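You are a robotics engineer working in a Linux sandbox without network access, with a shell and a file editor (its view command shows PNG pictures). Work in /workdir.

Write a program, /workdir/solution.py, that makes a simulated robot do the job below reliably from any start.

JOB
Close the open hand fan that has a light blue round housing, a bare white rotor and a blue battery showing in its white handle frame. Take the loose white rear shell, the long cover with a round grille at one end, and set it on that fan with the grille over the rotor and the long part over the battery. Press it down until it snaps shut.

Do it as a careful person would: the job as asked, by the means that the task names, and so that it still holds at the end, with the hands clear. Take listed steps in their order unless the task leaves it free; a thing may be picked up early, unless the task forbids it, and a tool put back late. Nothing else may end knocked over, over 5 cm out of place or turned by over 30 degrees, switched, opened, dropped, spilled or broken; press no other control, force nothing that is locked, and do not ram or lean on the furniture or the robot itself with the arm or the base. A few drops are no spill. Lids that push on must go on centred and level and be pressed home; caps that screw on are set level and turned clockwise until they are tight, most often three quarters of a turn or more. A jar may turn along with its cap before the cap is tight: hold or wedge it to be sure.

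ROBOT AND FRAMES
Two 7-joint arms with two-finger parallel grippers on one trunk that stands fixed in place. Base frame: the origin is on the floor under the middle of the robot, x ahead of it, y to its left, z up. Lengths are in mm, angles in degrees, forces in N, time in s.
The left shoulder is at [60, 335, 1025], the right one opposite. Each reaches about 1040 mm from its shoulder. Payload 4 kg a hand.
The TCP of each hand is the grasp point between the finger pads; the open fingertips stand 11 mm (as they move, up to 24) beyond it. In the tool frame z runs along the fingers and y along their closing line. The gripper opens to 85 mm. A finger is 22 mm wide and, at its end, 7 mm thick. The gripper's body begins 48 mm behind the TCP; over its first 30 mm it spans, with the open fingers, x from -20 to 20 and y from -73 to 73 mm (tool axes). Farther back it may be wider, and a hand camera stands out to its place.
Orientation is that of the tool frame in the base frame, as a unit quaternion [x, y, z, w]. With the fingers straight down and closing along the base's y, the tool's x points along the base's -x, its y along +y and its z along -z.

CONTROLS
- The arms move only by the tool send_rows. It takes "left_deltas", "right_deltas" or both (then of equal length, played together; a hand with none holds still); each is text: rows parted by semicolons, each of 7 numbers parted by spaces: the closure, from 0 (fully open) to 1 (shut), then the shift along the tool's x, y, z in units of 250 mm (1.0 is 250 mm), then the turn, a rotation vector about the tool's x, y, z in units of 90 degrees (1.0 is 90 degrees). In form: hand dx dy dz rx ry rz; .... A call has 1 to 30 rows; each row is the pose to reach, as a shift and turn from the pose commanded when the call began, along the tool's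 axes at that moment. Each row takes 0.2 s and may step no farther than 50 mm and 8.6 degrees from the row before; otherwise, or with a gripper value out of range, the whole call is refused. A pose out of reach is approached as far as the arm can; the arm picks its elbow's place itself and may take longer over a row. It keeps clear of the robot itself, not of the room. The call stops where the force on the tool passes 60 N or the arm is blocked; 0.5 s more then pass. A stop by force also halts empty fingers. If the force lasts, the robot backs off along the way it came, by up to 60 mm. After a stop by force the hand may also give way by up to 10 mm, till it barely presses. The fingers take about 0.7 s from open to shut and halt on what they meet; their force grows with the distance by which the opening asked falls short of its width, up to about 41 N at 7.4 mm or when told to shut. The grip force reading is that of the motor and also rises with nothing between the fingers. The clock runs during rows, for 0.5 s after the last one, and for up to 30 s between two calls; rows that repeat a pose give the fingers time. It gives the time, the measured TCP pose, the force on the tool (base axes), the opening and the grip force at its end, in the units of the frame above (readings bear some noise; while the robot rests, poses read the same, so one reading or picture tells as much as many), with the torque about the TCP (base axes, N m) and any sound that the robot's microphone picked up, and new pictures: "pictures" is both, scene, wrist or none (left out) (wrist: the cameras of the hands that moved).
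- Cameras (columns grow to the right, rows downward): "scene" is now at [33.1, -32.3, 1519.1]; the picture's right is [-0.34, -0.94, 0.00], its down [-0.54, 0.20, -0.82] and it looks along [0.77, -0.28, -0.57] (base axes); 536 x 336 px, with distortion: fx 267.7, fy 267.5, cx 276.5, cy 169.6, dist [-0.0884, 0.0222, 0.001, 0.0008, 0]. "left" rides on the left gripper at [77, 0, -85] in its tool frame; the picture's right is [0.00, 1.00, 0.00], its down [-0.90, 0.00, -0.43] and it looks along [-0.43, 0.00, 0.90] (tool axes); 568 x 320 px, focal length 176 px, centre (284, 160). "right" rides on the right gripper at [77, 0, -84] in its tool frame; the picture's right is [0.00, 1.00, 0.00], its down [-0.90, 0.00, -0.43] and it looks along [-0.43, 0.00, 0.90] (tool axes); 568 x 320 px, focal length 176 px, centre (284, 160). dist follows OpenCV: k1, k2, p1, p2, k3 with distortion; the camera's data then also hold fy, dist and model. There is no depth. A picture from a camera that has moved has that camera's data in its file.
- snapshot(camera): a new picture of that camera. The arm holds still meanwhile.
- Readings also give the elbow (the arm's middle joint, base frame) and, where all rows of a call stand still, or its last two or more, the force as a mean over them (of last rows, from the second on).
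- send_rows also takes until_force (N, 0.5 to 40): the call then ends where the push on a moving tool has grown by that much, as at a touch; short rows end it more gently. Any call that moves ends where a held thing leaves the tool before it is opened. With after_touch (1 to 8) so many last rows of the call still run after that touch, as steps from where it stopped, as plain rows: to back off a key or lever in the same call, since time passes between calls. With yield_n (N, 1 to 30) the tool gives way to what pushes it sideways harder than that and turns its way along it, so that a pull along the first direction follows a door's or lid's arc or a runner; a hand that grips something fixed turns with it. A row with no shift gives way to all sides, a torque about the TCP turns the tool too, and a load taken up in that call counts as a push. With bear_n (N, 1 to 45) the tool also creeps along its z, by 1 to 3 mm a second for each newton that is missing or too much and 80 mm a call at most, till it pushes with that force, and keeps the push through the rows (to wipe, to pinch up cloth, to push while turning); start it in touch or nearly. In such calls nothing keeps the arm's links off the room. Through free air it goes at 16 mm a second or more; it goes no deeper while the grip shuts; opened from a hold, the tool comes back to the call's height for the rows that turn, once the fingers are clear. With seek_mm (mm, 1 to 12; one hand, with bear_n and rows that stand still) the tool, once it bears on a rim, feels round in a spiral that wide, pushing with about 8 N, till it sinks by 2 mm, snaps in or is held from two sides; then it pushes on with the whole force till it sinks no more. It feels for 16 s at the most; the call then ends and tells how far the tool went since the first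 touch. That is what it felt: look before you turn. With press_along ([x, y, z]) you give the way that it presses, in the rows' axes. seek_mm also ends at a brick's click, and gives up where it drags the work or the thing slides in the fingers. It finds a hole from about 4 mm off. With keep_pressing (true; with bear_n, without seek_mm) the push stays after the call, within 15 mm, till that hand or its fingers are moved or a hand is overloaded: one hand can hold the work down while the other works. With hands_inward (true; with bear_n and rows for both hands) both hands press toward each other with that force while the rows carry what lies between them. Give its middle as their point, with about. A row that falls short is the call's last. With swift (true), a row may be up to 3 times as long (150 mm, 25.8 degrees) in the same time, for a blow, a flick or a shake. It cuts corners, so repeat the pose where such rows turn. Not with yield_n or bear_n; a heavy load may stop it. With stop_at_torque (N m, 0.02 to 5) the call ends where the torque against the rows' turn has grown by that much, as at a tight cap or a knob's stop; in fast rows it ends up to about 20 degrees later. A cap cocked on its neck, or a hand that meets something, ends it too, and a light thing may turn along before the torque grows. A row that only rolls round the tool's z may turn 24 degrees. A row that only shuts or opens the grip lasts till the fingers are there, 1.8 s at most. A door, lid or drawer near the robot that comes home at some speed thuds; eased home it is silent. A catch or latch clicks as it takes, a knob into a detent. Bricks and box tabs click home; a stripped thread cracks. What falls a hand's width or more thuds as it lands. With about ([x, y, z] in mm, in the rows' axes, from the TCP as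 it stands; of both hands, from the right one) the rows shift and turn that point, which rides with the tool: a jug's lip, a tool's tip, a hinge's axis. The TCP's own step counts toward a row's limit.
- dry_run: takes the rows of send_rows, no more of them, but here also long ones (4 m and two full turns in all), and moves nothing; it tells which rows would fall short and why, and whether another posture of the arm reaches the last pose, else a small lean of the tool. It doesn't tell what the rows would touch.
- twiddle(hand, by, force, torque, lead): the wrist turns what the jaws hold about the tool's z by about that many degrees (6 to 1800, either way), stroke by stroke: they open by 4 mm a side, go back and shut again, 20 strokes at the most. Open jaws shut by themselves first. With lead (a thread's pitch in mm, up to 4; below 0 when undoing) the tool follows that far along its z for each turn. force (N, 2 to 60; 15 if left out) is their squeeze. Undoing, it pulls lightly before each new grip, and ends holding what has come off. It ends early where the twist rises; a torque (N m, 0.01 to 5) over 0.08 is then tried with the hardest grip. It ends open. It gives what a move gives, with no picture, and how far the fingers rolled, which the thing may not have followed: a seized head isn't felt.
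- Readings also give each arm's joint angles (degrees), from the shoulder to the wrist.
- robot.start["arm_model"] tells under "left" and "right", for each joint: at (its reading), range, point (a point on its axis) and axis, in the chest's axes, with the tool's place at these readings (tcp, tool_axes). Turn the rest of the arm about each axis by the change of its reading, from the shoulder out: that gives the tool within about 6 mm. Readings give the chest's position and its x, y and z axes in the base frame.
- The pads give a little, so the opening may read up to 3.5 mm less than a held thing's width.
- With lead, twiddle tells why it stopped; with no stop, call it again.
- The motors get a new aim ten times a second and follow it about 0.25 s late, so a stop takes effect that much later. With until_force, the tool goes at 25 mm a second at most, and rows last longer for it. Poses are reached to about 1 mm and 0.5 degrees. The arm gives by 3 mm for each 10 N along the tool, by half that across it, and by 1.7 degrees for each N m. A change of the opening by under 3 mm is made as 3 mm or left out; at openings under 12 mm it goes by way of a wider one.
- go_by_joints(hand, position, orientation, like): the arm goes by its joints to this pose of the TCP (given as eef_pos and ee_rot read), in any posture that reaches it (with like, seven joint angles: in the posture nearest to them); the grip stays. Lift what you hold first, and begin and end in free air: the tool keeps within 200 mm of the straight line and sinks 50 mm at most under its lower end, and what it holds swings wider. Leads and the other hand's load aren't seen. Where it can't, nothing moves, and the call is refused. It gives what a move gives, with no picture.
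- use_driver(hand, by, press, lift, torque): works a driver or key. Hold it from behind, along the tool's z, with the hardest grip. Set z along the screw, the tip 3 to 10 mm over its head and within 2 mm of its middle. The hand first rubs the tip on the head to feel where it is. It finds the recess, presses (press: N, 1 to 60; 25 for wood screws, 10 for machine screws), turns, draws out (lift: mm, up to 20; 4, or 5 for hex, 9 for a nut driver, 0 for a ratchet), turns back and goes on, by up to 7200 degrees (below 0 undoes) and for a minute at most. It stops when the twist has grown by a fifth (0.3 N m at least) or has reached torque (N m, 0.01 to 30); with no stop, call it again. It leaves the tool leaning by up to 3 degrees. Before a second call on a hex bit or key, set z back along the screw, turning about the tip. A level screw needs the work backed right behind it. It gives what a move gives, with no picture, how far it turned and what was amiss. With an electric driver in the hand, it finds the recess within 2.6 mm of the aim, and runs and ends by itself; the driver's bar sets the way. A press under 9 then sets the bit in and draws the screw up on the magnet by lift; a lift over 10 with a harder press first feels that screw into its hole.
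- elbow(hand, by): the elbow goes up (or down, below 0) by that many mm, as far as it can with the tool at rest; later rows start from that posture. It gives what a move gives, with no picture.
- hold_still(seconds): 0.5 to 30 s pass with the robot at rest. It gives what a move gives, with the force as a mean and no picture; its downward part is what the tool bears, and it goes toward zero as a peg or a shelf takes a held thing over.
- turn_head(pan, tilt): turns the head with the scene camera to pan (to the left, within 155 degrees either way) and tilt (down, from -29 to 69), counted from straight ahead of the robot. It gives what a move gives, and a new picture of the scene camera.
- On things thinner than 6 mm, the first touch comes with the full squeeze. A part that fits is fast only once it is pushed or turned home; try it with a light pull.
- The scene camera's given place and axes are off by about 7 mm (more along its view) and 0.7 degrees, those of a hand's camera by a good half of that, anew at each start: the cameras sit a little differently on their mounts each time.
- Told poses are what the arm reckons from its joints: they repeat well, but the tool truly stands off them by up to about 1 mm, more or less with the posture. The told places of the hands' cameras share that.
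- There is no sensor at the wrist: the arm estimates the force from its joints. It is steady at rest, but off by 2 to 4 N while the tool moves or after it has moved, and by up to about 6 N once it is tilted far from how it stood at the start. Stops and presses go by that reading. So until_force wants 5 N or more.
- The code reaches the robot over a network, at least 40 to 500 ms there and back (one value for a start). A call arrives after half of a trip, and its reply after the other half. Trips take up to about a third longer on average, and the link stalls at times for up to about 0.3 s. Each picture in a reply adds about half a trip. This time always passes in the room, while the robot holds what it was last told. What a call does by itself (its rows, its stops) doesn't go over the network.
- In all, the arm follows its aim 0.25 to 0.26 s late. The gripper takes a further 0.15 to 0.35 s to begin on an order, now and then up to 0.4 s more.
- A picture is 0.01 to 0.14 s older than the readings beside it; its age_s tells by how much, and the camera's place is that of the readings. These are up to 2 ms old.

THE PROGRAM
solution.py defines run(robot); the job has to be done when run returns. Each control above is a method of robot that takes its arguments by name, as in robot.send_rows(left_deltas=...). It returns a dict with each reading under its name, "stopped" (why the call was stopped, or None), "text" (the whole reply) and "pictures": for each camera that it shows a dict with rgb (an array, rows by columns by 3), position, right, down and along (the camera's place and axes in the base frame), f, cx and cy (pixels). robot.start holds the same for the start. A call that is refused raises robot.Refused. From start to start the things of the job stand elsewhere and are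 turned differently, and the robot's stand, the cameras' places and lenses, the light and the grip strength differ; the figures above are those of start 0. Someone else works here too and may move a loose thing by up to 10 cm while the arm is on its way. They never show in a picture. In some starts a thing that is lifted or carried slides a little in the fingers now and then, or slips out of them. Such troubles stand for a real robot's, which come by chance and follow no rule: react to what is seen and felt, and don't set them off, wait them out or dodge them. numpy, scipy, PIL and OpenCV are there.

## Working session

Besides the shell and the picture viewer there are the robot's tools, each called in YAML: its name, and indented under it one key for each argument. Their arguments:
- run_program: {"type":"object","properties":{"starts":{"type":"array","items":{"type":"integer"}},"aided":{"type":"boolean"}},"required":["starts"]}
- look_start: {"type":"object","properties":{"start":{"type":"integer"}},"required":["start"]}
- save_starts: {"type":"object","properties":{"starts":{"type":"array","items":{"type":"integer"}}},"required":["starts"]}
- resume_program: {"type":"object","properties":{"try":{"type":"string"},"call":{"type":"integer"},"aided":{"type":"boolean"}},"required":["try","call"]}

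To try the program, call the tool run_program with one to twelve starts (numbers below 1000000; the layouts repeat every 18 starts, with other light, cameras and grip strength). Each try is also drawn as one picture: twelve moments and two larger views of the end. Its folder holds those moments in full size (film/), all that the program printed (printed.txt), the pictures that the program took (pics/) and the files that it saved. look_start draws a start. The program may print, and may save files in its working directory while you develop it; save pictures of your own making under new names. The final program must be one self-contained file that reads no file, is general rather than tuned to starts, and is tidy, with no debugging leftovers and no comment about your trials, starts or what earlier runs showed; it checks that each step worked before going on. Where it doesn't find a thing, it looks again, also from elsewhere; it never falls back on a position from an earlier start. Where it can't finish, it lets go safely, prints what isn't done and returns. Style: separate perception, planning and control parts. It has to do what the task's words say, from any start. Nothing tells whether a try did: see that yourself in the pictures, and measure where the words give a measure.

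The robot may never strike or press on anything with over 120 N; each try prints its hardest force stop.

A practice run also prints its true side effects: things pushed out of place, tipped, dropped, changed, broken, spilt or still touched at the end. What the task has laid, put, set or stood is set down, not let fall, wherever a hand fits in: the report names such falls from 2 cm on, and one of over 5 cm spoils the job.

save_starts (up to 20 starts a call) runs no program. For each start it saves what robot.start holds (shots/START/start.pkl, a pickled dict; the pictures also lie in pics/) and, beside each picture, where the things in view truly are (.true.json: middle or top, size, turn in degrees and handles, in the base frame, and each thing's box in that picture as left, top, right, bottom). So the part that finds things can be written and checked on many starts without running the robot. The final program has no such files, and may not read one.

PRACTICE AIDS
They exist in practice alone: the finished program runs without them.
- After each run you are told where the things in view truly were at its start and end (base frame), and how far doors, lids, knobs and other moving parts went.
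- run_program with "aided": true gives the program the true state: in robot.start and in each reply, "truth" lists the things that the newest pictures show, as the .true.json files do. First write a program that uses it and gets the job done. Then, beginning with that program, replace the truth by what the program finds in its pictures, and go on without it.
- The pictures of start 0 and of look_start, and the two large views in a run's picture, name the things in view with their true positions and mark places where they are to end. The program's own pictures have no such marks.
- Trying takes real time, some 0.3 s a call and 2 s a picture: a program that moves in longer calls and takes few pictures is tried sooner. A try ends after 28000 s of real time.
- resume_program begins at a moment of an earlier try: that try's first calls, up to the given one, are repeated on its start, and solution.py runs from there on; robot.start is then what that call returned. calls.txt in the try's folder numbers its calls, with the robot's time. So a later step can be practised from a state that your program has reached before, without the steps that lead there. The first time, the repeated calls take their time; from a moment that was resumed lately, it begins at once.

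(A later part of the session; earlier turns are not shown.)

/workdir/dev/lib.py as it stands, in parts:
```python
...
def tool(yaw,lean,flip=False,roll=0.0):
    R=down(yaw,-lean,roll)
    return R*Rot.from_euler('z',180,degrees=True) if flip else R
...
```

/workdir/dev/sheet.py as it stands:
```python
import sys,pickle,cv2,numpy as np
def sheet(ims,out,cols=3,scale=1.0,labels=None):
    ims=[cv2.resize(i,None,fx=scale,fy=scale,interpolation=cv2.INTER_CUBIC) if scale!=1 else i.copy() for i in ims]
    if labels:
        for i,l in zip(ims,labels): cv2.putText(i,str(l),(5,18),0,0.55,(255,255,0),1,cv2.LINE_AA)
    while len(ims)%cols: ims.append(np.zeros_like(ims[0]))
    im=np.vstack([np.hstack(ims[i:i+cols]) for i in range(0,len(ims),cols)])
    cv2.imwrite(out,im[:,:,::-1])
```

View /workdir/dev/a.png

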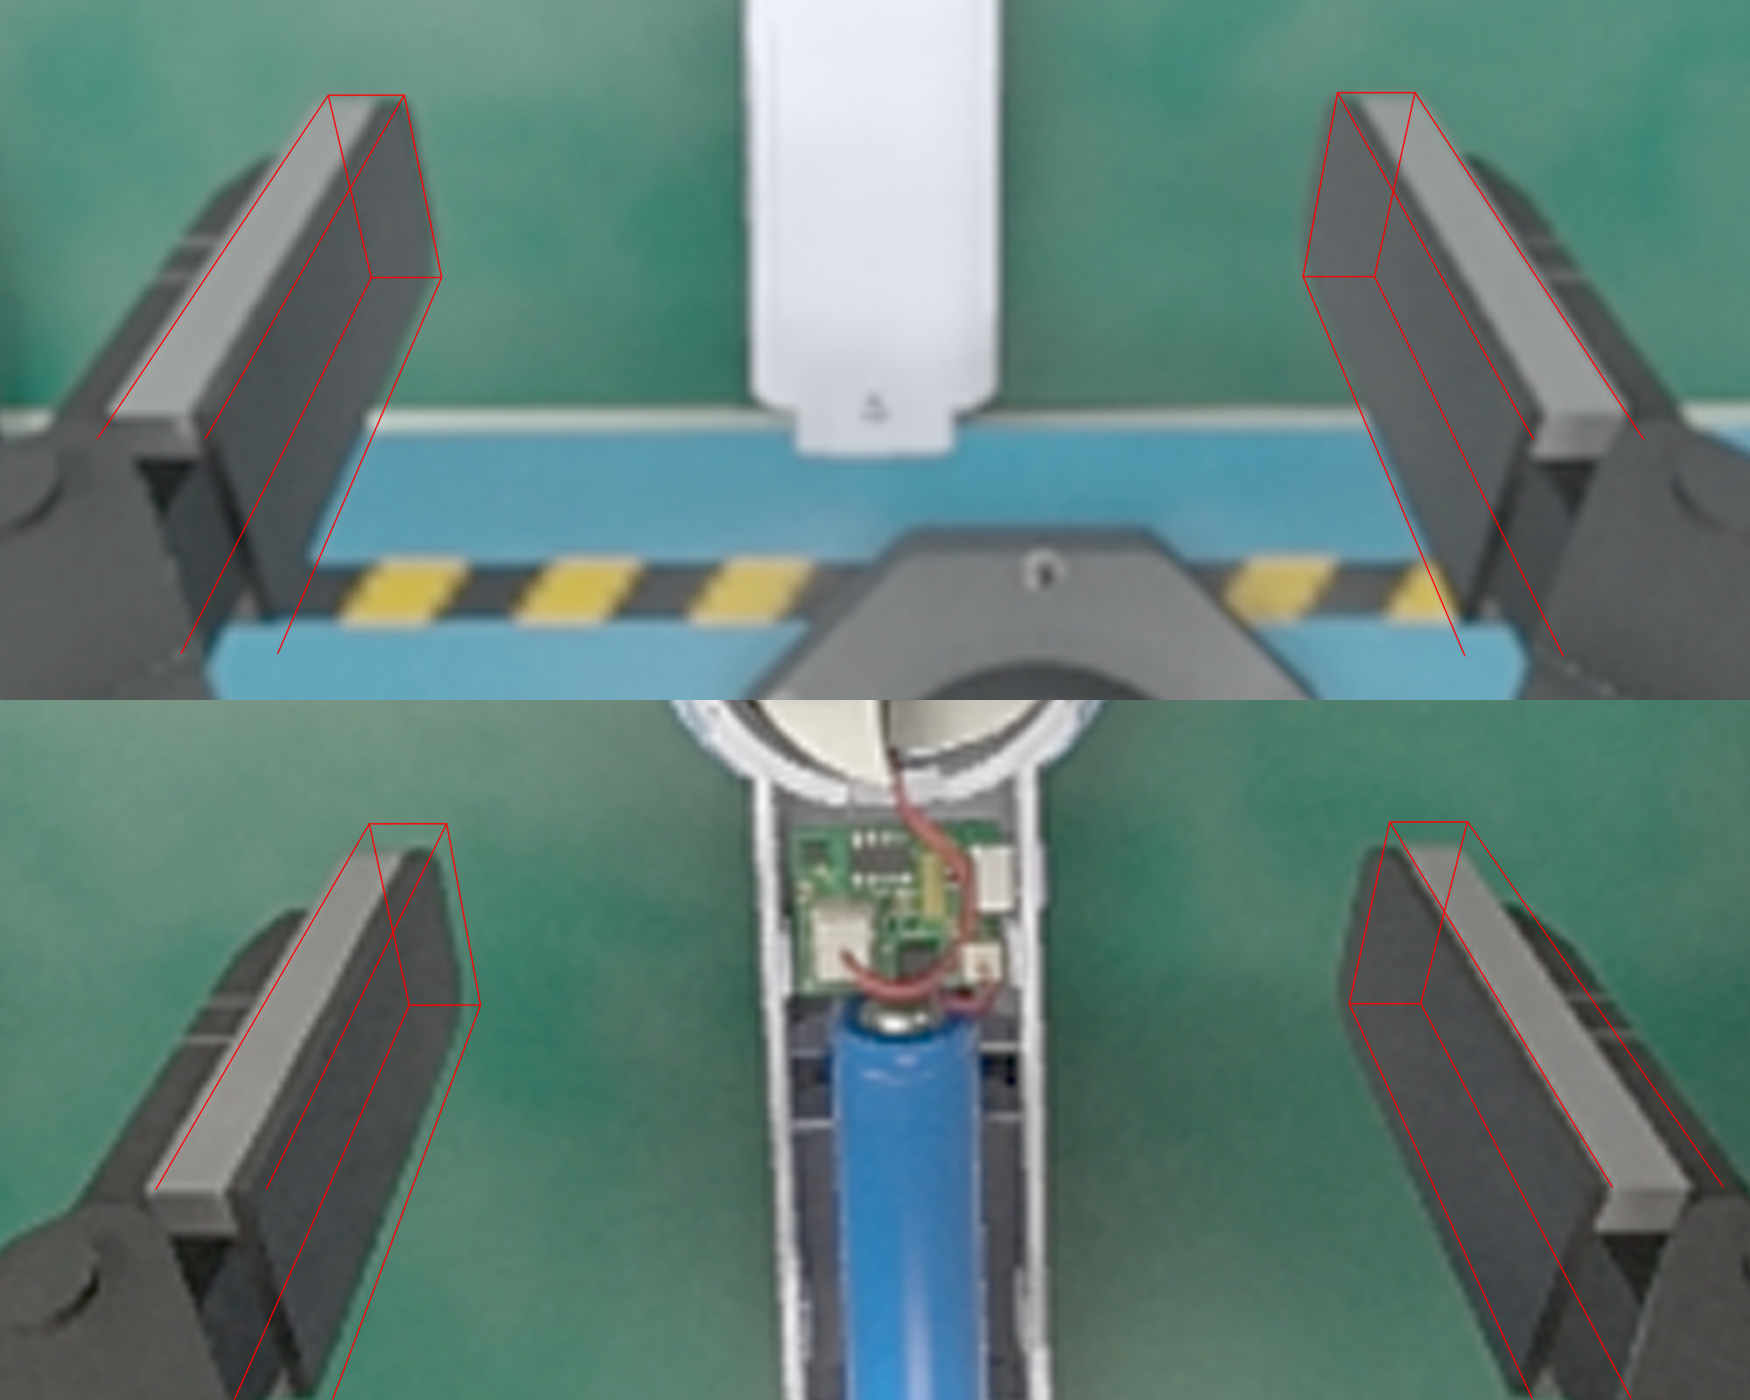

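```bash
cd /workdir && cat > dev/core.py <<'EOF'
import itertools
from dataclasses import dataclass, field

import cv2
import numpy as np
from scipy.ndimage import gaussian_filter, map_coordinates
from scipy.spatial.transform import Rotation


# ---------------------------------------------------------------- geometry

def frame(shift=(0, 0, 0), turn=None):
    pose = np.eye(4)
    pose[:3, 3] = shift
    if turn is not None:
        pose[:3, :3] = turn.as_matrix()
    return pose


def shifted(x=0.0, y=0.0, z=0.0):
    return frame((x, y, z))


def turned(axis, degrees):
    return frame(turn=Rotation.from_euler(axis, degrees, degrees=True))


def from_twist(twist):
    return frame(twist[:3], Rotation.from_rotvec(twist[3:6], degrees=True))


def to_twist(pose):
    return np.r_[pose[:3, 3], Rotation.from_matrix(pose[:3, :3]).as_rotvec(degrees=True)]


def inverse(pose):
    return np.linalg.inv(pose)


def carry(pose, points):
    return np.asarray(points, float) @ pose[:3, :3].T + pose[:3, 3]


def heading(pose):
    return np.degrees(np.arctan2(pose[1, 0], pose[0, 0]))


def arc(radius, z, first=0.0, last=360.0, count=49):
    angles = np.radians(np.linspace(first, last, count))
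    return np.c_[radius * np.cos(angles), radius * np.sin(angles), np.full(count, z)]


def cylinder(radius, bottom, top):
    return np.vstack([arc(radius, z, count=65)[:-1] for z in (bottom, top)])


def bar(first_x, last_x, half_profile):
    return np.array([(x, side * y, z) for x in (first_x, last_x)
                     for y, z in half_profile for side in (1, -1)], float)


def line(start, end, count=20):
    return np.linspace(start, end, count)


@dataclass
class Shape:
    solids: list = field(default_factory=list)
    screens: list = field(default_factory=list)
    creases: list = field(default_factory=list)
    height: float = 0.0
    tilt: float = 0.0

    def resting(self, x, y, bench, yaw):
        return shifted(x, y, bench + self.height) @ turned('z', yaw) @ turned('y', -self.tilt)


SHELL = Shape(
    solids=[np.vstack([cylinder(30.0, 32.9, 33.6), cylinder(29.3, 0.0, 1.0)]),
            bar(-124.3, -20, [(17, 0), (17, 7), (14.9, 9.5), (12.8, 12)]),
            bar(-130.2, -120, [(10.4, 0), (10.4, 12.3)])],
    screens=[bar(-3, 3, [(31.5, -15), (31.5, 14)])],
    height=13.6, tilt=6.25)
FAN = Shape(
    solids=[cylinder(29.35, -25.5, 0.0), cylinder(27.0, 0.0, 3.6),
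            bar(-130.2, -20, [(17, 0), (17, -8.8), (11.5, -12.8)])],
    screens=[cylinder(21.0, 4, 17.4), bar(-127, -52, [(9, 0), (4, 9)])],
    creases=[arc(23.15, 3.6, 160, -160)],
    height=28.9, tilt=7.3)


def pad_shape(opening):
    inner, tip = opening / 2, 11.0
    edges = []
    for side in (1, -1):
        y = side * inner
        for edge in (line((-11, y, -20), (-11, y, 7)), line((-8, y, tip), (8, y, tip), 12),
                     line((11, y + side * 1.3, 8), (11, y + side * 1.3, -22))):
            edges.append(edge[::side])
    return Shape(creases=edges)


class View:
    def __init__(self, picture, tool):
        self.rgb = picture['rgb'].astype(np.float32)
        red, green, blue = np.moveaxis(self.rgb, 2, 0)
        self.luma = gaussian_filter(0.299 * red + 0.587 * green + 0.114 * blue, 0.5)
        self.greenness = gaussian_filter((green - 0.65 * red - 0.35 * blue) / (green + 15), 1.0)
        axes = np.column_stack([picture['right'], picture['down'], picture['along']])
        self.told_camera = frame(picture['position'], Rotation.from_matrix(axes))
        self.tool = tool
        self.focal = picture['f']
        self.centre = np.array([picture['cx'], picture['cy']]) - 0.5
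        self.size = np.array(self.luma.shape[::-1])

    def project(self, points):
        return points[..., :2] / np.maximum(points[..., 2:], 1.0) * self.focal + self.centre

    def sample(self, image, pixels):
        return map_coordinates(image, [pixels[..., 1], pixels[..., 0]], order=1, mode='nearest')

    def shows(self, pixels, border=3):
        return np.all((pixels > border) & (pixels < self.size - 1 - border), axis=-1)
EOF
cat > dev/padtest.py <<'EOF'
import sys; sys.path.insert(0,'dev')
from core import *
import pickle
np.set_printoptions(precision=2,suppress=True,linewidth=200)
def tool_of(r,h): return frame(r[h+'_eef_pos'],Rotation.from_quat(r[h+'_ee_rot']))
def pad_fit(v,opening,dbg=False):
    sh=pad_shape(opening)
    P=np.vstack([(c[1:]+c[:-1])/2 for c in sh.creases]); Q=np.vstack([c[1:] for c in sh.creases]); lab=np.concatenate([[i]*(len(c)-1) for i,c in enumerate(sh.creases)])
    X=inverse(v.told_camera)@v.tool
    uv=v.project(carry(X,P)); d=v.project(carry(X,Q))-uv; n=np.c_[d[:,1],-d[:,0]]; n/=np.linalg.norm(n,axis=1)[:,None]
    n=-n*SIGN
    L=np.log(gaussian_filter(v.luma,0.6)+20)
    g=np.arange(-12,12.1,1.0); S=np.array(list(itertools.product(g,g,g)))
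    u=v.project(carry(X,P)[None]+S[:,None])
    sc=np.clip(v.sample(L,u+n)-v.sample(L,u-n),0,0.35).mean(1)
    x=S[sc.argmax()].copy(); best=sc.max()
    for it in range(3):
        u=v.project(carry(X,P)+x); s=np.arange(-2.5,2.51,.125)
        pr=v.sample(v.luma,u[:,None]+s[None,:,None]*n[:,None]); gr=pr[:,8:]-pr[:,:-8]; gr=gaussian_filter(gr,(0,2),mode='nearest'); off=s[4:-4][gr.argmax(1)]; ok=(gr.max(1)>5)&(abs(off)<1.9)
        J=np.column_stack([np.sum((v.project(carry(X,P)+x+e*.01)-u)*n,1)/.01 for e in np.eye(3)])
        dx=np.zeros(3)
        for _ in range(10):
            e=J@dx-off; w=ok/(1+(e/.4)**2); dx=np.linalg.solve(J.T@(J*w[:,None]),J.T@(w*off))
        x+=dx
    return -x,best,np.array([np.median(e[(lab==i)&ok]) for i in range(6)]),ok.mean()
SIGN=float(sys.argv[1])
A=[]
for s in range(18):
    st=pickle.load(open(f'shots/{s}/start.pkl','rb'))
    for h in ('left','right'):
        v=View(st['pictures'][h],tool_of(st,h)); x,b,e,ok=pad_fit(v,st[h+'_opening']); X=inverse(v.tool)@v.told_camera
        true=(X@frame(x))[:3,3]
        print(s,h,x,round(b,2),e,round(ok,2),X[:3,3],true); A.append(np.r_[x,e,X[:3,3],true])
A=np.array(A); print(np.nanmean(A,0)); print(np.nanstd(A,0))
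EOF
python3 dev/padtest.py 1 2>/dev/null| tail -8;python3 dev/padtest.py -1 2>/dev/null
```

```text
15 left [-12.2   -5.03   7.09] 0.13 [ 0.43 -1.14 -0.01  0.76   nan  0.1 ] 0.44 [ 76.1  -0.4 -84.1] [ 77.61 -12.6  -75.54]
15 right [10.88 -7.2   6.01] 0.14 [-0.23 -0.02 -0.04 -0.17  0.35  0.02] 0.45 [ 76.2   1.3 -84.5] [ 80.1   12.18 -75.98]
16 left [10.52 -9.19  6.9 ] 0.13 [ 0.35  0.01  0.03 -1.23  0.68 -0.02] 0.43 [ 76.23   0.25 -84.05] [ 81.6   10.76 -73.88]
16 right [ 5.73 -2.6   3.11] 0.16 [0.4  0.05 0.09 0.38 0.47 0.05] 0.55 [ 77.9    1.04 -84.5 ] [ 78.92   6.78 -80.58]
17 left [ 9.04 -8.83  5.58] 0.12 [ 1.86   nan  0.01   nan  0.03 -0.01] 0.36 [ 75.9  -0.5 -84. ] [ 81.46   8.54 -75.15]
17 right [ 12.04 -14.21  -4.88] 0.14 [ 0.25 -0.    0.27 -0.07  1.07  0.01] 0.48 [ 76.04   1.86 -84.65] [ 90.99  13.88 -82.94]
[ -1.69  -8.04   4.69   0.02  -0.01   0.04   0.01   0.19  -0.01  76.93   0.04 -84.25  82.17  -1.65 -76.57]
[9.48 5.09 6.66 0.63 0.48 0.19 0.78 0.58 0.1  1.07 0.98 0.48 4.92 9.68 7.1 ]
0 left [-2.87 -0.77  1.44] 0.34 [-0.13  0.45  0.    0.11 -0.43  0.02] 0.99 [ 77.57   0.87 -83.84] [ 77.64  -2.   -82.22]
0 right [-0.8   1.12  0.25] 0.33 [ 0.13 -0.01 -0.01  0.14 -0.    0.11] 0.99 [ 77.5  -2.1 -84.6] [ 76.38  -2.9  -84.86]
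1 left [-2.66  8.25  5.98] 0.35 [ 0.01 -0.11 -0.01 -0.14 -0.01 -0.11] 1.0 [ 79.4    0.04 -82.6 ] [ 69.38  -2.61 -80.77]
1 right [ 1.61 -2.85  0.92] 0.3 [ 0.12 -0.11  0.   -0.13  0.01  0.01] 0.92 [ 78.03   1.04 -84.76] [ 80.21   2.65 -82.69]
2 left [ 0.03 -0.4   0.93] 0.35 [0.13 0.01 0.12 0.13 0.   0.12] 1.0 [ 77.63   0.2  -83.76] [ 77.59   0.23 -82.75]
2 right [-1.37 -6.11  2.35] 0.31 [-0.01 -0.01  0.01 -0.12  0.13 -0.01] 0.93 [ 76.3   -1.69 -84.69] [ 80.8   -3.05 -79.94]
3 left [ 0.03 -1.47  3.88] 0.35 [-0.   -0.13  0.   -0.13  0.11 -0.12] 1.0 [ 78.1  -0.4 -83.8] [ 77.75  -0.37 -79.66]
3 right [2.97 0.39 7.04] 0.33 [ 0.18 -0.11  0.07  0.1   1.06  0.15] 1.0 [ 75.43  -1.9  -84.65] [ 72.05   1.08 -78.46]
4 left [ 1.01  4.45 -7.03] 0.35 [-0.01  0.24  0.02  0.13 -0.23 -0.01] 1.0 [ 76.6    0.85 -83.8 ] [ 75.6    1.86 -92.06]
4 right [2.6  0.98 1.74] 0.33 [-0.   -0.13  0.   -0.25  0.24  0.  ] 0.98 [ 78.63  -0.13 -84.66] [ 77.     2.46 -83.5 ]
5 left [ 2.36 -5.26 -3.81] 0.34 [ 0.11  0.11  0.14  0.14 -0.12 -0.01] 1.0 [ 76.1   -0.05 -83.8 ] [ 82.49   2.3  -84.97]
5 right [-5.22  0.25 -0.12] 0.34 [-0.02 -0.43 -0.24 -0.07  0.63  0.07] 0.98 [ 78.06   1.41 -84.61] [ 77.89  -3.8  -84.83]
6 left [-2.29  0.92  6.15] 0.35 [-0.11  0.13 -0.02 -0.11  0.   -0.01] 0.91 [ 77.17  -0.85 -83.85] [ 73.68  -3.15 -78.69]
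6 right [ 0.29  0.55 -7.93] 0.33 [ 0.25 -0.42  0.12  0.    0.59  0.12] 0.99 [ 75.33   0.27 -84.65] [ 78.26   0.57 -92.04]
7 left [-2.64 -0.4  -6.63] 0.33 [ 0.25  0.26  0.25  0.24 -0.25  0.02] 0.99 [ 76.73   0.75 -83.95] [ 79.94  -1.89 -89.78]
7 right [ 3.06 -0.55  7.45] 0.32 [ 0.47 -0.15  0.04  0.36  1.17  0.27] 0.96 [ 78.7  -0.6 -84.7] [ 76.     2.45 -77.73]
8 left [-1.98 -1.59  4.64] 0.34 [-0.01 -0.26 -0.11  0.01  0.14  0.11] 0.97 [ 77.1    0.67 -84.  ] [ 76.55  -1.31 -79.12]
8 right [-0.84 -1.07  5.43] 0.34 [-0.01 -0.26 -0.11  0.    0.25 -0.  ] 1.0 [ 77.5  -1.3 -84.9] [ 76.13  -2.14 -79.53]
9 left [ 2.49  0.99 -3.46] 0.35 [-0.12 -0.11 -0.01 -0.11  0.02 -0.02] 1.0 [ 76.43   0.8  -83.95] [ 77.02   3.29 -87.5 ]
9 right [-2.88 -3.84  2.63] 0.33 [ 0.11 -0.03  0.01  0.25 -0.02  0.13] 1.0 [ 78.43   0.17 -84.36] [ 80.76  -2.72 -80.34]
10 left [ 3.2  -0.1   0.84] 0.35 [-0.13  0.25  0.   -0.12 -0.24 -0.13] 0.99 [ 76.83  -0.81 -84.15] [ 76.56   2.4  -83.36]
10 right [ 0.42 -5.18  2.91] 0.34 [-0.05 -0.24 -0.14 -0.25  0.25 -0.01] 0.99 [ 75.43   0.6  -84.65] [ 78.85   1.02 -79.79]
11 left [3.23 0.69 3.78] 0.35 [ 0.13 -0.13 -0.    0.12  0.11  0.13] 1.0 [ 76.8   -0.45 -84.1 ] [ 74.54   2.79 -80.99]
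11 right [-1.   -4.89  9.35] 0.32 [ 0.01 -0.11 -0.01  0.    0.14 -0.01] 0.98 [ 75.7   0.7 -84.5] [ 76.07  -0.29 -73.95]
12 left [ 1.15 -1.62 -0.12] 0.34 [ 0.13 -0.24 -0.01  0.01  0.26  0.12] 1.0 [ 77.6  -0.5 -83.7] [ 79.12   0.65 -83.11]
12 right [ 6.61 -0.57 -2.49] 0.31 [ 0.   -0.14 -0.    0.07  0.99  0.18] 0.98 [ 75.1  -1.6 -85. ] [ 76.69   5.01 -86.99]
13 left [ 1.65 -3.65 -0.17] 0.31 [-0.1   0.06 -0.04  0.02 -1.2  -0.03] 0.84 [ 76.3    0.72 -83.9 ] [ 79.66   2.37 -82.48]
13 right [ 0.08 -0.84  4.48] 0.33 [ 0.12 -0.15  0.01  0.13  0.24  0.24] 1.0 [ 78.17   1.01 -84.74] [ 77.01   1.08 -80.34]
14 left [0.94 1.47 2.85] 0.35 [-0.12 -0.02 -0.    0.01 -0.01 -0.01] 1.0 [ 76.47  -0.8  -83.95] [ 73.92   0.14 -82.01]
14 right [ 1.27 -0.66  5.12] 0.31 [ 0.26 -0.73 -0.01  0.24  0.26  0.38] 1.0 [ 76.     1.08 -84.7 ] [ 74.4    2.35 -79.8 ]
15 left [-2.51  0.12  8.07] 0.33 [-0.11 -0.21 -0.14 -0.15  0.25  0.02] 0.99 [ 76.1  -0.4 -84.1] [ 72.52  -2.92 -76.87]
15 right [ 1.72  2.62 -3.57] 0.31 [ 0.    0.4  -0.    0.5  -0.47  0.13] 0.97 [ 76.2   1.3 -84.5] [ 75.37   3.01 -88.85]
16 left [ 1.33 -0.61  0.57] 0.34 [ 0.25 -0.25  0.13  0.01  0.27  0.11] 1.0 [ 76.23   0.25 -84.05] [ 76.55   1.58 -83.28]
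16 right [-4.07  3.81  4.5 ] 0.33 [ 0.01 -0.13 -0.01 -0.13  0.11 -0.12] 0.98 [ 77.9    1.04 -84.5 ] [ 72.52  -3.02 -82.08]
17 left [-0.34  1.16 -2.42] 0.35 [ 0.12 -0.    0.01  0.02  0.02 -0.02] 1.0 [ 75.9  -0.5 -84. ] [ 75.89  -0.83 -86.69]
17 right [-3.86 -1.39  2.43] 0.33 [ 0.36 -0.57  0.14  0.01  0.45  0.11] 1.0 [ 76.04   1.86 -84.65] [ 76.24  -2.   -81.86]
[  0.08  -0.44   1.61   0.06  -0.09   0.01   0.03   0.13   0.05  76.93   0.04 -84.25  76.64   0.12 -82.61]
[2.5  2.77 4.2  0.14 0.24 0.09 0.16 0.42 0.11 1.07 0.98 0.48 2.68 2.34 4.02]
```

```bash
cd /workdir && python3 - <<'EOF'
s=open('dev/core.py').read()
s=s.replace("edges.append(edge[::side])","edges.append(edge[::side])")
s+='''

def within(hull, pixels, margin):
    sides = np.roll(hull, -1, axis=0) - hull
    normals = np.c_[sides[:, 1], -sides[:, 0]]
    normals /= np.linalg.norm(normals, axis=1)[:, None] + 1e-9
    return (pixels @ normals.T - np.sum(hull * normals, axis=1)).max(axis=1) < margin


def hull_order(pixels):
    return cv2.convexHull(pixels.astype(np.float32), returnPoints=False)[:, 0]


def visible_edges(shape, view, in_camera, hidden=()):
    """Points on the shape's edges, their picture normals (bright to dark) and outline flags."""
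    def project(points):
        return view.project(carry(in_camera, points))

    rims = [solid[hull_order(project(solid))] for solid in shape.solids]
    screens = [project(screen)[hull_order(project(screen))] for screen in shape.screens]
    chains = [(np.vstack([rim, rim[:1]]), [project(other) for other in rims if other is not rim])
              for rim in rims] + [(crease, []) for crease in shape.creases]
    points, normals, on_outline = [], [], []
    for index, (chain, others) in enumerate(chains):
        steps = np.diff(project(chain), axis=0)
        lengths = np.linalg.norm(steps, axis=1) + 1e-9
        run = np.r_[0, np.cumsum(lengths)]
        at = np.linspace(0, run[-1], int(np.clip(run[-1] / 2.5, 4, 400)) + 2)[1:-1]
        piece = np.searchsorted(run, at) - 1
        share = ((at - run[piece]) / lengths[piece])[:, None]
        found = chain[piece] * (1 - share) + chain[piece + 1] * share
        pixels = project(found)
        keep = view.shows(pixels) & (carry(in_camera, found)[:, 2] > 20)
        for hull in others:
            keep &= ~within(hull, pixels, 0.3)
        for hull in screens:
            keep &= ~within(hull, pixels, 0.7)
        for hull in hidden:
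            keep &= ~within(hull, pixels, 2.5)
        points.append(found[keep])
        normals.append((steps[piece, ::-1] * (1, -1) / lengths[piece, None])[keep])
        on_outline.append(np.full(keep.sum(), index < len(rims)))
    return np.vstack(points), np.vstack(normals), np.concatenate(on_outline)


def covered(solids, view, in_camera):
    """The picture regions that these solids cover."""
    regions = [view.project(carry(in_camera, solid)) for solid in solids]
    return [pixels[hull_order(pixels)] for pixels in regions]


def find_edges(view, pixels, normals, on_outline, reach):
    """Offsets along the normals to the nearest bright-to-dark steps, and which were found."""
    steps = np.arange(-reach - 1, reach + 1.01, 0.25)
    rays = pixels[:, None] + steps[None, :, None] * normals[:, None]
    across = normals[:, None, ::-1] * (0.7, -0.7)
    profile = sum(view.sample(view.luma, rays + k * across) for k in (-1, 0, 1)) / 3
    drop, steps, rays = profile[:, :-4] - profile[:, 4:], steps[2:-2], rays[:, 2:-2]
    inner = view.sample(view.greenness, rays - 2.0 * normals[:, None])
    outer = view.sample(view.greenness, rays + 3.0 * normals[:, None])
    trust = np.where(on_outline[:, None], np.clip((outer - inner) / 0.1, 0, 1), 1.0)
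    score = drop * trust * np.exp(-0.5 * (steps / reach) ** 2)
    rows, last = np.arange(len(pixels)), len(steps) - 3
    best = np.clip(score.argmax(axis=1), 2, last)
    for _ in range(3):
        climb = np.argmax([drop[rows, best + k] for k in (-1, 0, 1)], axis=0) - 1
        best = np.clip(best + climb, 2, last)
    before, peak, after = (drop[rows, best + k] for k in (-2, 0, 2))
    bend = np.minimum(before - 2 * peak + after, -1e-6)
    offsets = steps[best] + np.clip(0.25 * (before - after) / bend, -0.5, 0.5)
    return offsets, (score.max(axis=1) > 6) & (np.abs(offsets) < reach)


@dataclass
class Fit:
    pose: np.ndarray
    support: float
    count: int
    sigma: np.ndarray = None
    bloom: float = 0.0


def fit_shape(shape, guess, sights, spread, reaches=(8, 5, 3, 2, 2), prior=None):
    """Moves the pose until the shape's edges lie on those of the pictures."""
    prior = guess if prior is None else prior
    state = np.r_[to_twist(inverse(prior) @ guess), 0.2]
    mean = np.r_[np.zeros(6), 0.2]
    stiffness = np.diag(1.0 / np.r_[spread, 0.15] ** 2)
    for reach in reaches:
        pose = prior @ from_twist(state)
        nudged = [prior @ from_twist(state + 0.01 * unit) for unit in np.eye(7)[:6]]
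        slopes, misses, found = [], [], []
        for view, to_camera, hidden in sights:
            points, normals, on_outline = visible_edges(shape, view, to_camera @ pose, hidden)
            pixels = view.project(carry(to_camera @ pose, points))
            moves = [np.sum((view.project(carry(to_camera @ other, points)) - pixels) * normals,
                            axis=1) / 0.01 for other in nudged]
            offsets, ok = find_edges(view, pixels, normals, on_outline, reach)
            slopes.append(np.column_stack(moves + [np.ones(len(points))]))
            misses.append(offsets - state[6])
            found.append(ok)
        slopes, misses, found = np.vstack(slopes), np.concatenate(misses), np.concatenate(found)
        step = np.zeros(7)
        for softness in np.geomspace(reach / 2, reach / 7, 12):
            weights = found / (1 + ((slopes @ step - misses) / softness) ** 2) / 0.6 ** 2
            normal = slopes.T @ (slopes * weights[:, None]) + stiffness
            step = np.linalg.solve(normal, slopes.T @ (weights * misses) + stiffness @ (mean - state))
        state += step
    close = found & (np.abs(slopes @ step - misses) < 0.7)
    return Fit(prior @ from_twist(state), close.sum() / max(len(close), 1), int(close.sum()),
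               np.sqrt(np.diag(np.linalg.inv(normal))), state[6])


def calibrate(views, opening):
    """The tool's pose in the hand camera's frame, from the open finger pads."""
    pads = pad_shape(opening)
    told = inverse(views[0].told_camera) @ views[0].tool
    points, normals, _ = visible_edges(pads, views[0], told)
    grid = np.array(list(itertools.product(np.arange(-13.5, 14, 1.5), repeat=3)))
    pixels = views[0].project(carry(told, points)[None] + grid[:, None])
    shade = np.log(gaussian_filter(np.mean([view.luma for view in views], axis=0), 0.8) + 20)
    contrast = views[0].sample(shade, pixels - 1.2 * normals) - views[0].sample(shade, pixels + 1.2 * normals)
    guess = frame(grid[np.clip(contrast, 0, 0.35).mean(axis=1).argmax()]) @ told
    return fit_shape(pads, guess, [(view, np.eye(4), ()) for view in views],
                     (6, 6, 6, 0.15, 0.15, 0.15), (3, 2, 2), prior=told)
'''
open('dev/core.py','w').write(s)
EOF
cat > dev/dbg.py <<'EOF'
import sys; sys.path.insert(0,'/workdir/dev')
import pickle, numpy as np, cv2
from sheet import sheet
np.set_printoptions(precision=2,suppress=True,linewidth=200)
def draw(M,view,items,scale=3,gamma=0.8):
    im=cv2.resize((255*(view.rgb/255.)**gamma).astype(np.uint8),None,fx=scale,fy=scale,interpolation=cv2.INTER_CUBIC)
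    for shape,inc,hid in items:
        P,n,o=M.visible_edges(shape,view,inc,hid); uv=view.project(M.carry(inc,P))
        off,ok=M.find_edges(view,uv,n,o,2)
        for u,k,f in zip(uv,ok,off):
            cv2.circle(im,tuple(np.round(((u+.5)*scale-.5)*8).astype(int)),9,(255,255,0) if k and abs(f-.2)<.7 else (255,0,0),-1,cv2.LINE_AA,3)
    return im
EOF
cat > dev/t1.py <<'EOF'
from dbg import *
import core as M
from core import *
import time
def tool_of(r,h): return frame(r[h+'_eef_pos'],Rotation.from_quat(r[h+'_ee_rot']))
A=[]
for s in range(18):
    st=pickle.load(open(f'shots/{s}/start.pkl','rb'))
    for h in ('left','right'):
        t=time.time(); v=View(st['pictures'][h],tool_of(st,h)); f=calibrate([v],st[h+'_opening'])
        d=to_twist(inverse(v.told_camera)@v.tool@inverse(f.pose)); A.append(np.r_[d,f.bloom])
        if s<4: print(s,h,d,round(f.support,2),f.count,f.sigma,round(f.bloom,2),round(time.time()-t,2))
print(np.mean(A,0),np.std(A,0))
B=pickle.load(open('runs/003_start2/shots.pkl','rb'))
ims=[]
for i,sh,g in ((0,SHELL,SHELL.resting(785,122,760,2)),(1,SHELL,SHELL.resting(785,122,760,2)),(3,SHELL,SHELL.resting(785,122,760,2)),(17,FAN,FAN.resting(835,-70,760,0)),(26,FAN,FAN.resting(835,-70,760,0)),(12,FAN,FAN.resting(835,-70,760,0))):
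    v=View(B[i][1],None); t=time.time()
    C=v.told_camera@from_twist([.85,-1.5,1.5,.19,-.44,.16])
    f=fit_shape(sh,g,[(v,inverse(C),())],(20,20,20,.3,.3,10))
    print(f.pose[:3,3],Rotation.from_matrix(f.pose[:3,:3]).as_euler('ZYX',degrees=True),round(f.support,2),f.count,f.sigma,round(f.bloom,2),round(time.time()-t,2))
    ims.append(draw(M,v,[(sh,inverse(C)@f.pose,())])[150:750,(420 if i!=12 else 0):(1260 if i!=12 else 840)])
sheet(ims,'dev/a.png',2)
EOF
python3 dev/t1.py
```

```text
0 left [-11.87  -8.71   6.21   0.01  -0.03  -0.  ] 0.37 35 [0.17 0.08 0.66 0.14 0.15 0.15 0.14] 0.21 0.11
0 right [-9.85 -6.98  5.85 -0.01  0.01 -0.  ] 0.46 41 [0.16 0.08 0.61 0.14 0.15 0.15 0.12] 0.17 0.09
1 left [ -2.74 -13.28  -6.35  -0.01   0.     0.  ] 0.46 37 [0.22 0.08 6.   0.14 0.15 0.15 0.15] 0.18 0.1
1 right [-8.78 -8.51 -5.9   0.   -0.    0.01] 0.43 33 [0.21 0.09 0.92 0.15 0.15 0.15 0.14] 0.22 0.08
2 left [-14.28   6.84  -8.71  -0.    -0.01  -0.01] 0.35 24 [0.24 0.18 1.21 0.15 0.15 0.15 0.15] 0.22 0.09
2 right [-10.18 -13.46   6.91   0.     0.01  -0.03] 0.39 37 [0.16 0.08 0.74 0.14 0.15 0.15 0.13] 0.05 0.09
3 left [  9.2  -10.     8.06  -0.02   0.01   0.02] 0.37 36 [0.16 0.08 0.67 0.14 0.15 0.15 0.13] 0.22 0.1
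3 right [-6.89 -7.89 10.63 -0.    0.01  0.03] 0.41 41 [0.14 0.08 0.65 0.14 0.15 0.15 0.12] 0.3 0.09
[-2.21 -7.11  2.16 -0.    0.    0.    0.2 ] [10.1   5.74  7.71  0.01  0.01  0.02  0.05]
[783.45 119.03 773.11] [-0.01 -6.27  0.18] 1.0 114 [0.26 0.18 0.52 0.28 0.29 0.13 0.08] 0.23 0.02
[783.11 119.1  772.71] [-0.   -6.36  0.14] 1.0 151 [0.12 0.13 0.25 0.26 0.27 0.08 0.08] 0.25 0.07
[783.73 119.13 773.16] [-0.08 -6.33  0.21] 0.98 123 [0.36 0.16 0.38 0.27 0.23 0.1  0.1 ] 0.19 0.05
[836.46 -70.78 789.06] [ 1.94 -7.27 -0.23] 0.83 106 [0.34 0.18 0.81 0.29 0.27 0.11 0.11] 0.27 0.04
[838.32 -71.02 787.17] [ 1.95 -7.18 -0.18] 0.8 116 [0.21 0.18 0.63 0.29 0.26 0.11 0.1 ] 0.36 0.03
[836.59 -70.95 787.99] [ 2.01 -7.42 -0.15] 0.82 125 [0.25 0.32 0.58 0.28 0.27 0.18 0.09] 0.16 0.03
```

```bash
cd /workdir && sed -i 's/edges.append(edge\[::side\])/edges.append(edge[::-side])/' dev/core.py && python3 dev/t1.py | head -9
cat > dev/ctl.py <<'EOF'


class Hand:
    def __init__(self, robot, side):
        self.robot, self.side = robot, side
        self.reply = robot.start
        self.closure = 0.0
        self.in_camera = None

    def reading(self, name):
        return self.reply[f'{self.side}_{name}']

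    @property
    def pose(self):
        return frame(self.reading('eef_pos'), Rotation.from_quat(self.reading('ee_rot')))

    def send(self, twists, **options):
        rows = '; '.join(' '.join(f'{value:.6f}' for value in
                                  (self.closure, *(twist[:3] / 250), *(twist[3:] / 90)))
                         for twist in twists)
        self.reply = self.robot.send_rows(**{f'{self.side}_deltas': rows}, **options)
        return self.reply

    def move(self, goal, step=30.0, swing=6.0, rest=1, **options):
        while True:
            twist = to_twist(inverse(self.pose) @ goal)
            count = int(np.ceil(max(np.linalg.norm(twist[:3]) / step, np.linalg.norm(twist[3:]) / swing, 1)))
            rows = [twist * k / count for k in range(1, count + 1)] + [twist] * rest
            if len(rows) <= 30:
                return self.send(rows, **options)
            self.send(rows[:28])

    def look(self):
        reply = self.robot.snapshot(camera=self.side)
        return View(reply['pictures'][self.side], self.pose)

    def to_camera(self, view):
        return self.in_camera @ inverse(view.tool)


DOWN = frame(turn=Rotation.from_quat([0, 1, 0, 0]))


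def grip_pose(lean, x=-47.0, z=0.0):
    """The tool in the shell's frame; the lowest corner of the fingertips lies at height z."""
    return shifted(x, 0, z + 11 * np.sin(np.radians(lean))) @ turned('y', -lean) @ DOWN @ shifted(z=-23.2)


def finger_boxes(opening):
    return [np.array([(x, s * y, z) for x in (-11.5, 11.5) for y, z in ((opening / 2, 24), (opening / 2 + 8, 24), (opening / 2, -30), (opening / 2 + 25, -30))], float) for s in (1, -1)]
EOF
cat > dev/exp3.py <<'EOF'

import pickle
np.set_printoptions(precision=2,suppress=True,linewidth=200)
def pr(tag,f):
    print(tag,f.pose[:3,3],Rotation.from_matrix(f.pose[:3,:3]).as_euler('ZYX',degrees=True),round(f.support,2),f.count,f.sigma)
def show(tag,h):
    r=h.reply
    print(tag,r['t'],h.reading('eef_pos'),h.reading('contact_force'),h.reading('moment'),h.reading('opening'),h.reading('grip_force'),r['stopped'],[ (k,r[k]) for k in r if 'sound' in k or 'heard' in k])
def run(robot):
    th={t['name']:t for t in robot.start['truth']}
    c=th['rear shell']['centre']; shell=SHELL.resting(c[0]+50.5,c[1],760,0)
    c=th['handle frame']['centre']; fan=FAN.resting(c[0]+50.5,c[1]+2,760,2)
    H=Hand(robot,'right'); O=Hand(robot,'left')
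    log=[]
    O.move(frame([500,400,1050])@DOWN)
    G=grip_pose(24)
    v0=H.look()
    H.move(shifted(z=130)@shell@G); v1=H.look()
    H.move(shifted(z=45)@shell@G); v2=H.look()
    f=calibrate([v0,v1,v2],H.reading('opening')); H.in_camera=f.pose; pr('cal',f)
    f=fit_shape(SHELL,shell,[(v,H.to_camera(v),covered(finger_boxes(85),v,H.in_camera)) for v in (v1,v2)],(20,20,20,.3,.3,10)); pr('shell',f); shell=f.pose
    H.closure=0.3
    H.move(shell@shifted(z=25)@G); 
    H.move(shell@G,step=6,rest=2); show('at grasp',H); print(to_twist(inverse(shell@G)@H.pose))
    H.move(shell@G,step=6,rest=2); show('at grasp',H); print(to_twist(inverse(shell@G)@H.pose))
    H.closure=1.0; H.send([np.zeros(6)]*3); show('closed',H); print(H.reply['text'])
    def inhand(tag):
        v=H.look(); f=fit_shape(SHELL,inverse(G),[(v,H.in_camera,covered(finger_boxes(33),v,H.in_camera))],(5,5,5,1,3,1)); print(tag,to_twist(G@f.pose),round(f.support,2),f.count,f.sigma)
        log.append((tag,v.rgb,v.tool,H.in_camera,f.pose))
        return v,f.pose
    inhand('closed')
    H.move(shifted(z=60)@shell@G,step=12); show('lifted',H)
    v,held=inhand('lifted')
    # observer
    obs=frame([790,fan[1,3]+125,815])@turned('z',-80)@turned('y',-58)@DOWN
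    vs=[]
    for y in (100,45):
        H.move(fan@shifted(0,y,40)@inverse(held),step=20); v,held=inhand('hover'); vs.append((v,held))
    f=fit_shape(FAN,fan,[(v,H.to_camera(v),covered(finger_boxes(33),v,H.in_camera)+covered(SHELL.solids,v,H.in_camera@hd)) for v,hd in vs],(20,20,20,.3,.3,10)); pr('fan',f); fan=f.pose
    H.move(fan@shifted(0,-40,45)@inverse(held),step=20); v,held=inhand('hover'); vs.append((v,held))
    for v,hd in vs:
        pr('fan1',fit_shape(FAN,fan,[(v,H.to_camera(v),covered(finger_boxes(33),v,H.in_camera)+covered(SHELL.solids,v,H.in_camera@hd))],(20,20,20,.3,.3,10)))
    f=fit_shape(FAN,fan,[(v,H.to_camera(v),covered(finger_boxes(33),v,H.in_camera)+covered(SHELL.solids,v,H.in_camera@hd)) for v,hd in vs[1:]],(20,20,20,.3,.3,10)); pr('fan',f); fan=f.pose
    H.move(fan@shifted(0,0,40)@inverse(held),step=20)
    H.move(fan@shifted(0,0,22)@inverse(held),step=6); print(to_twist(inverse(fan)@H.pose@held))
    v,held=inhand('over')
    # observer looks from the left
    R=turned('z',-65)@turned('y',-62)@DOWN
    cam=carry(fan,[-25,105,0]); cam[2]=800
    goal=frame(cam)@R@shifted(-77,0,85)
    print('observer',goal[:3,3])
    for z in (22,16,10,6,4,2,0):
        for _ in range(2): H.move(fan@shifted(0,0,z)@inverse(held),step=3,rest=2)
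        print(z,to_twist(inverse(fan)@H.pose@held)); show('down',H)
        if z in (16,4,0): inhand('down')
    for z in (-2,-4,-6,-8,-10,-12):
        H.send([np.r_[inverse(H.pose)[:3,:3]@-fan[:3,2]*2,0,0,0]]*3); print(z,to_twist(inverse(fan)@H.pose@held)); show('press',H); 
        if 'click' in H.reply['text']: print(H.reply['text'])
        if H.reading('contact_force')[2]>35: break
    inhand('pressed')
    H.closure=0.3; H.send([np.zeros(6)]*3); show('open',H)
    H.move(shifted(z=60)@H.pose,step=10); H.look()
    H.closure=0.
    H.move(shifted(0,70,10)@H.pose,step=20); H.look()
    pickle.dump((log,fan),open('log.pkl','wb'))
EOF
cat dev/core.py dev/ctl.py dev/exp3.py > solution.py
```

```text
0 left [-2.86 -0.63  1.34  0.03 -0.07 -0.14] 0.99 80 [0.09 0.07 0.33 0.12 0.15 0.13 0.07] 0.09 0.16
0 right [-0.76  1.29  0.07  0.   -0.03 -0.03] 0.99 76 [0.09 0.07 0.3  0.12 0.15 0.13 0.07] 0.13 0.1
1 left [-2.69  8.27  5.97  0.01  0.02  0.02] 1.0 83 [0.08 0.07 0.25 0.11 0.14 0.13 0.07] 0.02 0.11
1 right [ 1.67 -2.77  0.86  0.01 -0.01  0.03] 0.89 72 [0.11 0.06 0.29 0.12 0.15 0.14 0.08] 0.08 0.1
2 left [ 0.09 -0.22  0.73  0.01 -0.03  0.01] 1.0 80 [0.09 0.06 0.27 0.11 0.15 0.13 0.07] 0.13 0.12
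2 right [-1.38 -6.02  2.23  0.01  0.    0.  ] 0.93 78 [0.09 0.07 0.36 0.13 0.15 0.14 0.07] 0.01 0.12
3 left [ 0.08 -1.48  3.84 -0.02  0.01  0.08] 0.99 83 [0.09 0.06 0.27 0.11 0.15 0.13 0.07] 0.02 0.11
3 right [ 2.81  0.27  7.31 -0.01  0.15  0.16] 1.0 88 [0.08 0.07 0.33 0.12 0.14 0.13 0.07] 0.16 0.1
[ 0.05 -0.32  1.44  0.    0.02  0.03  0.09] [2.49 2.72 4.3  0.01 0.06 0.08 0.07]
```

run_program:
  starts: [2]
  aided: true

```text
start 2: the program ran to its end; ended at 66 s after 51 calls; force stops 0; side effects: none; picture: runs/005_start2/film.png
truly, at the start (base frame, mm): handle frame middle [786.0, -72.0, 781.0], turned -88.0 degrees; battery cell middle [751.0, -73.0, 777.0], turned -88.0 degrees; packed fan box middle [810.0, -255.0, 799.0], turned -90.0 degrees; rear shell middle [733.0, 120.0, 779.0], turned -90.0 degrees; fan rotor middle [836.0, -70.0, 796.0], turned to 0.0 degrees (shut 0.0, open 360.0); box lid middle [810.0, -411.0, 881.0], turned to 100.0 degrees (shut 0.0, open 170.0); open hand fan middle [838.0, -70.0, 776.0], turned -88.0 degrees; empty fan box middle [810.0, -365.0, 799.0], turned -90.0 degrees; driver lever middle [831.0, 303.0, 802.0], turned to -0.0 degrees (shut 0.0, open 7.0); electric screwdriver middle [822.0, 300.0, 778.0], turned -71.0 degrees
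truly, at the end (base frame, mm): handle frame middle [785.0, -57.0, 781.0], turned -90.0 degrees; rear shell middle [785.0, -67.0, 798.0], turned -86.0 degrees; motor plug middle [793.0, -51.0, 784.0], turned -90.0 degrees; battery cell middle [751.0, -57.0, 777.0], turned -90.0 degrees; open hand fan middle [838.0, -57.0, 776.0], turned -90.0 degrees; cell charger middle [995.0, -90.0, 780.0], turned -90.0 degrees; packed fan box middle [810.0, -255.0, 799.0], turned -90.0 degrees; air speed tester middle [1054.0, 142.0, 778.0], turned -90.0 degrees; electric screwdriver middle [822.0, 300.0, 778.0], turned -71.0 degrees; driver lever middle [831.0, 303.0, 802.0], turned to -0.0 degrees (shut 0.0, open 7.0); cell charger cord middle [1066.0, -50.0, 769.0]; rubber stamp middle [970.0, -235.0, 798.0], turned -90.0 degrees; cell charger plug middle [1112.0, -10.0, 830.0], turned -90.0 degrees; driver bit middle [927.0, 335.0, 778.0], turned to 0.0 degrees (shut 0.0, open 360.0); empty fan box middle [810.0, -365.0, 799.0], turned -90.0 degrees; third left small parts cabinet drawer middle [1075.0, -235.0, 862.0], slid to 0.0 (shut 0.0, open 125.0)
truly, parts that move: fan rotor turns from 0 (shut) to 360 (open) degrees: 0 at the start, -0.1 to 0 on the way, -0.1 at the end; box lid turns from 0 (shut) to 170 (open) degrees: 100 at the start, 100 to 100 on the way, 100 at the end; driver lever turns from 0 (shut) to 7 (open) degrees: -0 at the start, -0 to -0 on the way, -0 at the end; charger switch turns from 0 (shut) to 20 (open) degrees: -0 at the start, -0 to -0 on the way, -0 at the end; direction slide slides from 0 (shut) to 6 (open) mm: 0 at the start, 0 to 0 on the way, 0 at the end; third left small parts cabinet drawer slides from 0 (shut) to 125 (open) mm: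 0 at the start, 0 to 0 on the way, 0 at the end; bottom left small parts cabinet drawer slides from 0 (shut) to 125 (open) mm: 0 at the start, 0 to 0 on the way, 0 at the end; second left small parts cabinet drawer slides from 0 (shut) to 125 (open) mm: 0 at the start, 0 to 0 on the way, 0 at the end
6 0.33 0.65 0.29 0.25 0.17 0.13]
fan1 [844.83 -67.44 784.04] [ 1.77 -7.79  0.1 ] 0.83 76 [0.32 0.35 0.68 0.3  0.26 0.18 0.13]
fan [837.07 -71.69 790.45] [ 1.97 -7.58  0.05] 0.82 167 [0.11 0.16 0.32 0.29 0.16 0.09 0.09]
[-0.22 -0.25 21.45  0.2  -0.07  0.04]
over [ 0.15  0.26 -5.29 -0.22  5.31  0.17] 0.72 81 [0.23 0.31 0.2  0.37 0.08 0.16 0.14]
observer [855.68 -68.38 828.08]
22 [ 0.28  0.05 22.75 -0.02 -0.46  0.29]
down 30.7 [772.2, -74.4, 830.1] [-0.1, -1.1, 0.4] [0.11, -0.04, 0.04] 34.0 26.7 None []
16 [-0.02 -0.76 15.96 -0.08 -0.2   0.05]
down 33.7 [772.9, -74.9, 823.6] [0.4, -1.0, -0.9] [0.16, -0.1, -0.07] 34.0 26.7 None []
down [ 4.95 -0.04 -6.24  0.02  5.5  -0.02] 0.51 52 [0.34 0.47 0.23 0.46 0.09 0.26 0.15]
10 [ 0.17 -0.26  9.98  0.17  0.26 -0.02]
down 36.9 [774.0, -74.4, 818.2] [-0.3, 0.4, 1.1] [0.18, -0.33, 0.12] 34.0 26.4 None []
6 [ 1.22  0.66  9.64  0.29 -0.57 -0.11]
down 40.0 [774.8, -73.4, 817.1] [-0.2, -1.4, 9.8] [0.32, -0.01, 0.15] 34.0 27.5 None []
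4 [ 1.93  0.98  7.43  0.1  -0.21  0.32]
down 43.0 [775.9, -73.4, 815.4] [-1.4, -1.0, 15.6] [0.53, -0.31, 0.17] 34.0 27.0 None []
down [-5.05  0.23 -3.52  1.2   5.06  0.01] 0.54 66 [0.22 0.36 0.22 0.7  0.09 0.21 0.15]
2 [-0.25 -4.49 -1.67 -0.78  0.17 -0.55]
down 46.5 [775.2, -77.6, 806.5] [0.8, -6.4, 9.4] [0.13, -0.47, 0.12] 34.4 26.5 None []
0 [-2.01  4.1  -1.52  0.4   0.15  0.6 ]
down 49.5 [773.2, -70.8, 806.4] [1.1, -5.2, 5.6] [0.06, -0.45, 0.05] 34.4 26.9 None []
down [-9.09  1.5   6.47  0.6   3.34 -0.31] 0.34 44 [0.2  0.57 0.33 0.85 0.17 0.31 0.15]
-2 [-1.99  4.8  -1.52  0.4   0.15  0.6 ]
press 51.2 [773.2, -70.1, 806.4] [-0.4, -5.3, 7.9] [0.08, -0.39, 0.07] 34.4 26.8 None []
-4 [-1.87  5.29 -1.54  0.4   0.15  0.6 ]
press 52.5 [773.3, -69.6, 806.4] [-1.0, -5.0, 10.1] [0.09, -0.32, 0.08] 34.4 26.8 None []
-6 [-1.77  5.76 -1.65  0.51  0.15  0.63]
press 53.9 [773.4, -69.2, 806.3] [-2.0, -5.3, 12.2] [0.07, -0.3, 0.09] 34.4 27.2 None []
-8 [-1.41  6.23 -1.63  0.62  0.    0.65]
press 55.2 [773.7, -68.8, 806.2] [-3.0, -4.9, 14.5] [0.08, -0.29, 0.08] 34.4 26.9 None []
-10 [-0.66  6.7  -1.72  0.62 -0.11  0.65]
press 56.5 [774.4, -68.3, 806.1] [-4.0, -5.3, 16.6] [0.09, -0.31, 0.09] 34.4 27.1 None []
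-12 [-0.15  7.18 -1.61  0.62 -0.36  0.65]
press 57.8 [774.8, -67.8, 806.0] [-3.6, -5.6, 18.1] [0.09, -0.36, 0.08] 34.4 26.3 None []
pressed [-1.69 -0.39 -1.94  0.1   0.53  0.86] 0.28 33 [0.31 0.6  0.45 0.97 0.28 0.34 0.15]
open 61.0 [774.8, -67.5, 806.7] [0.0, 0.3, -1.1] [0.0, -0.2, -0.06] 60.0 0.1 None []
```

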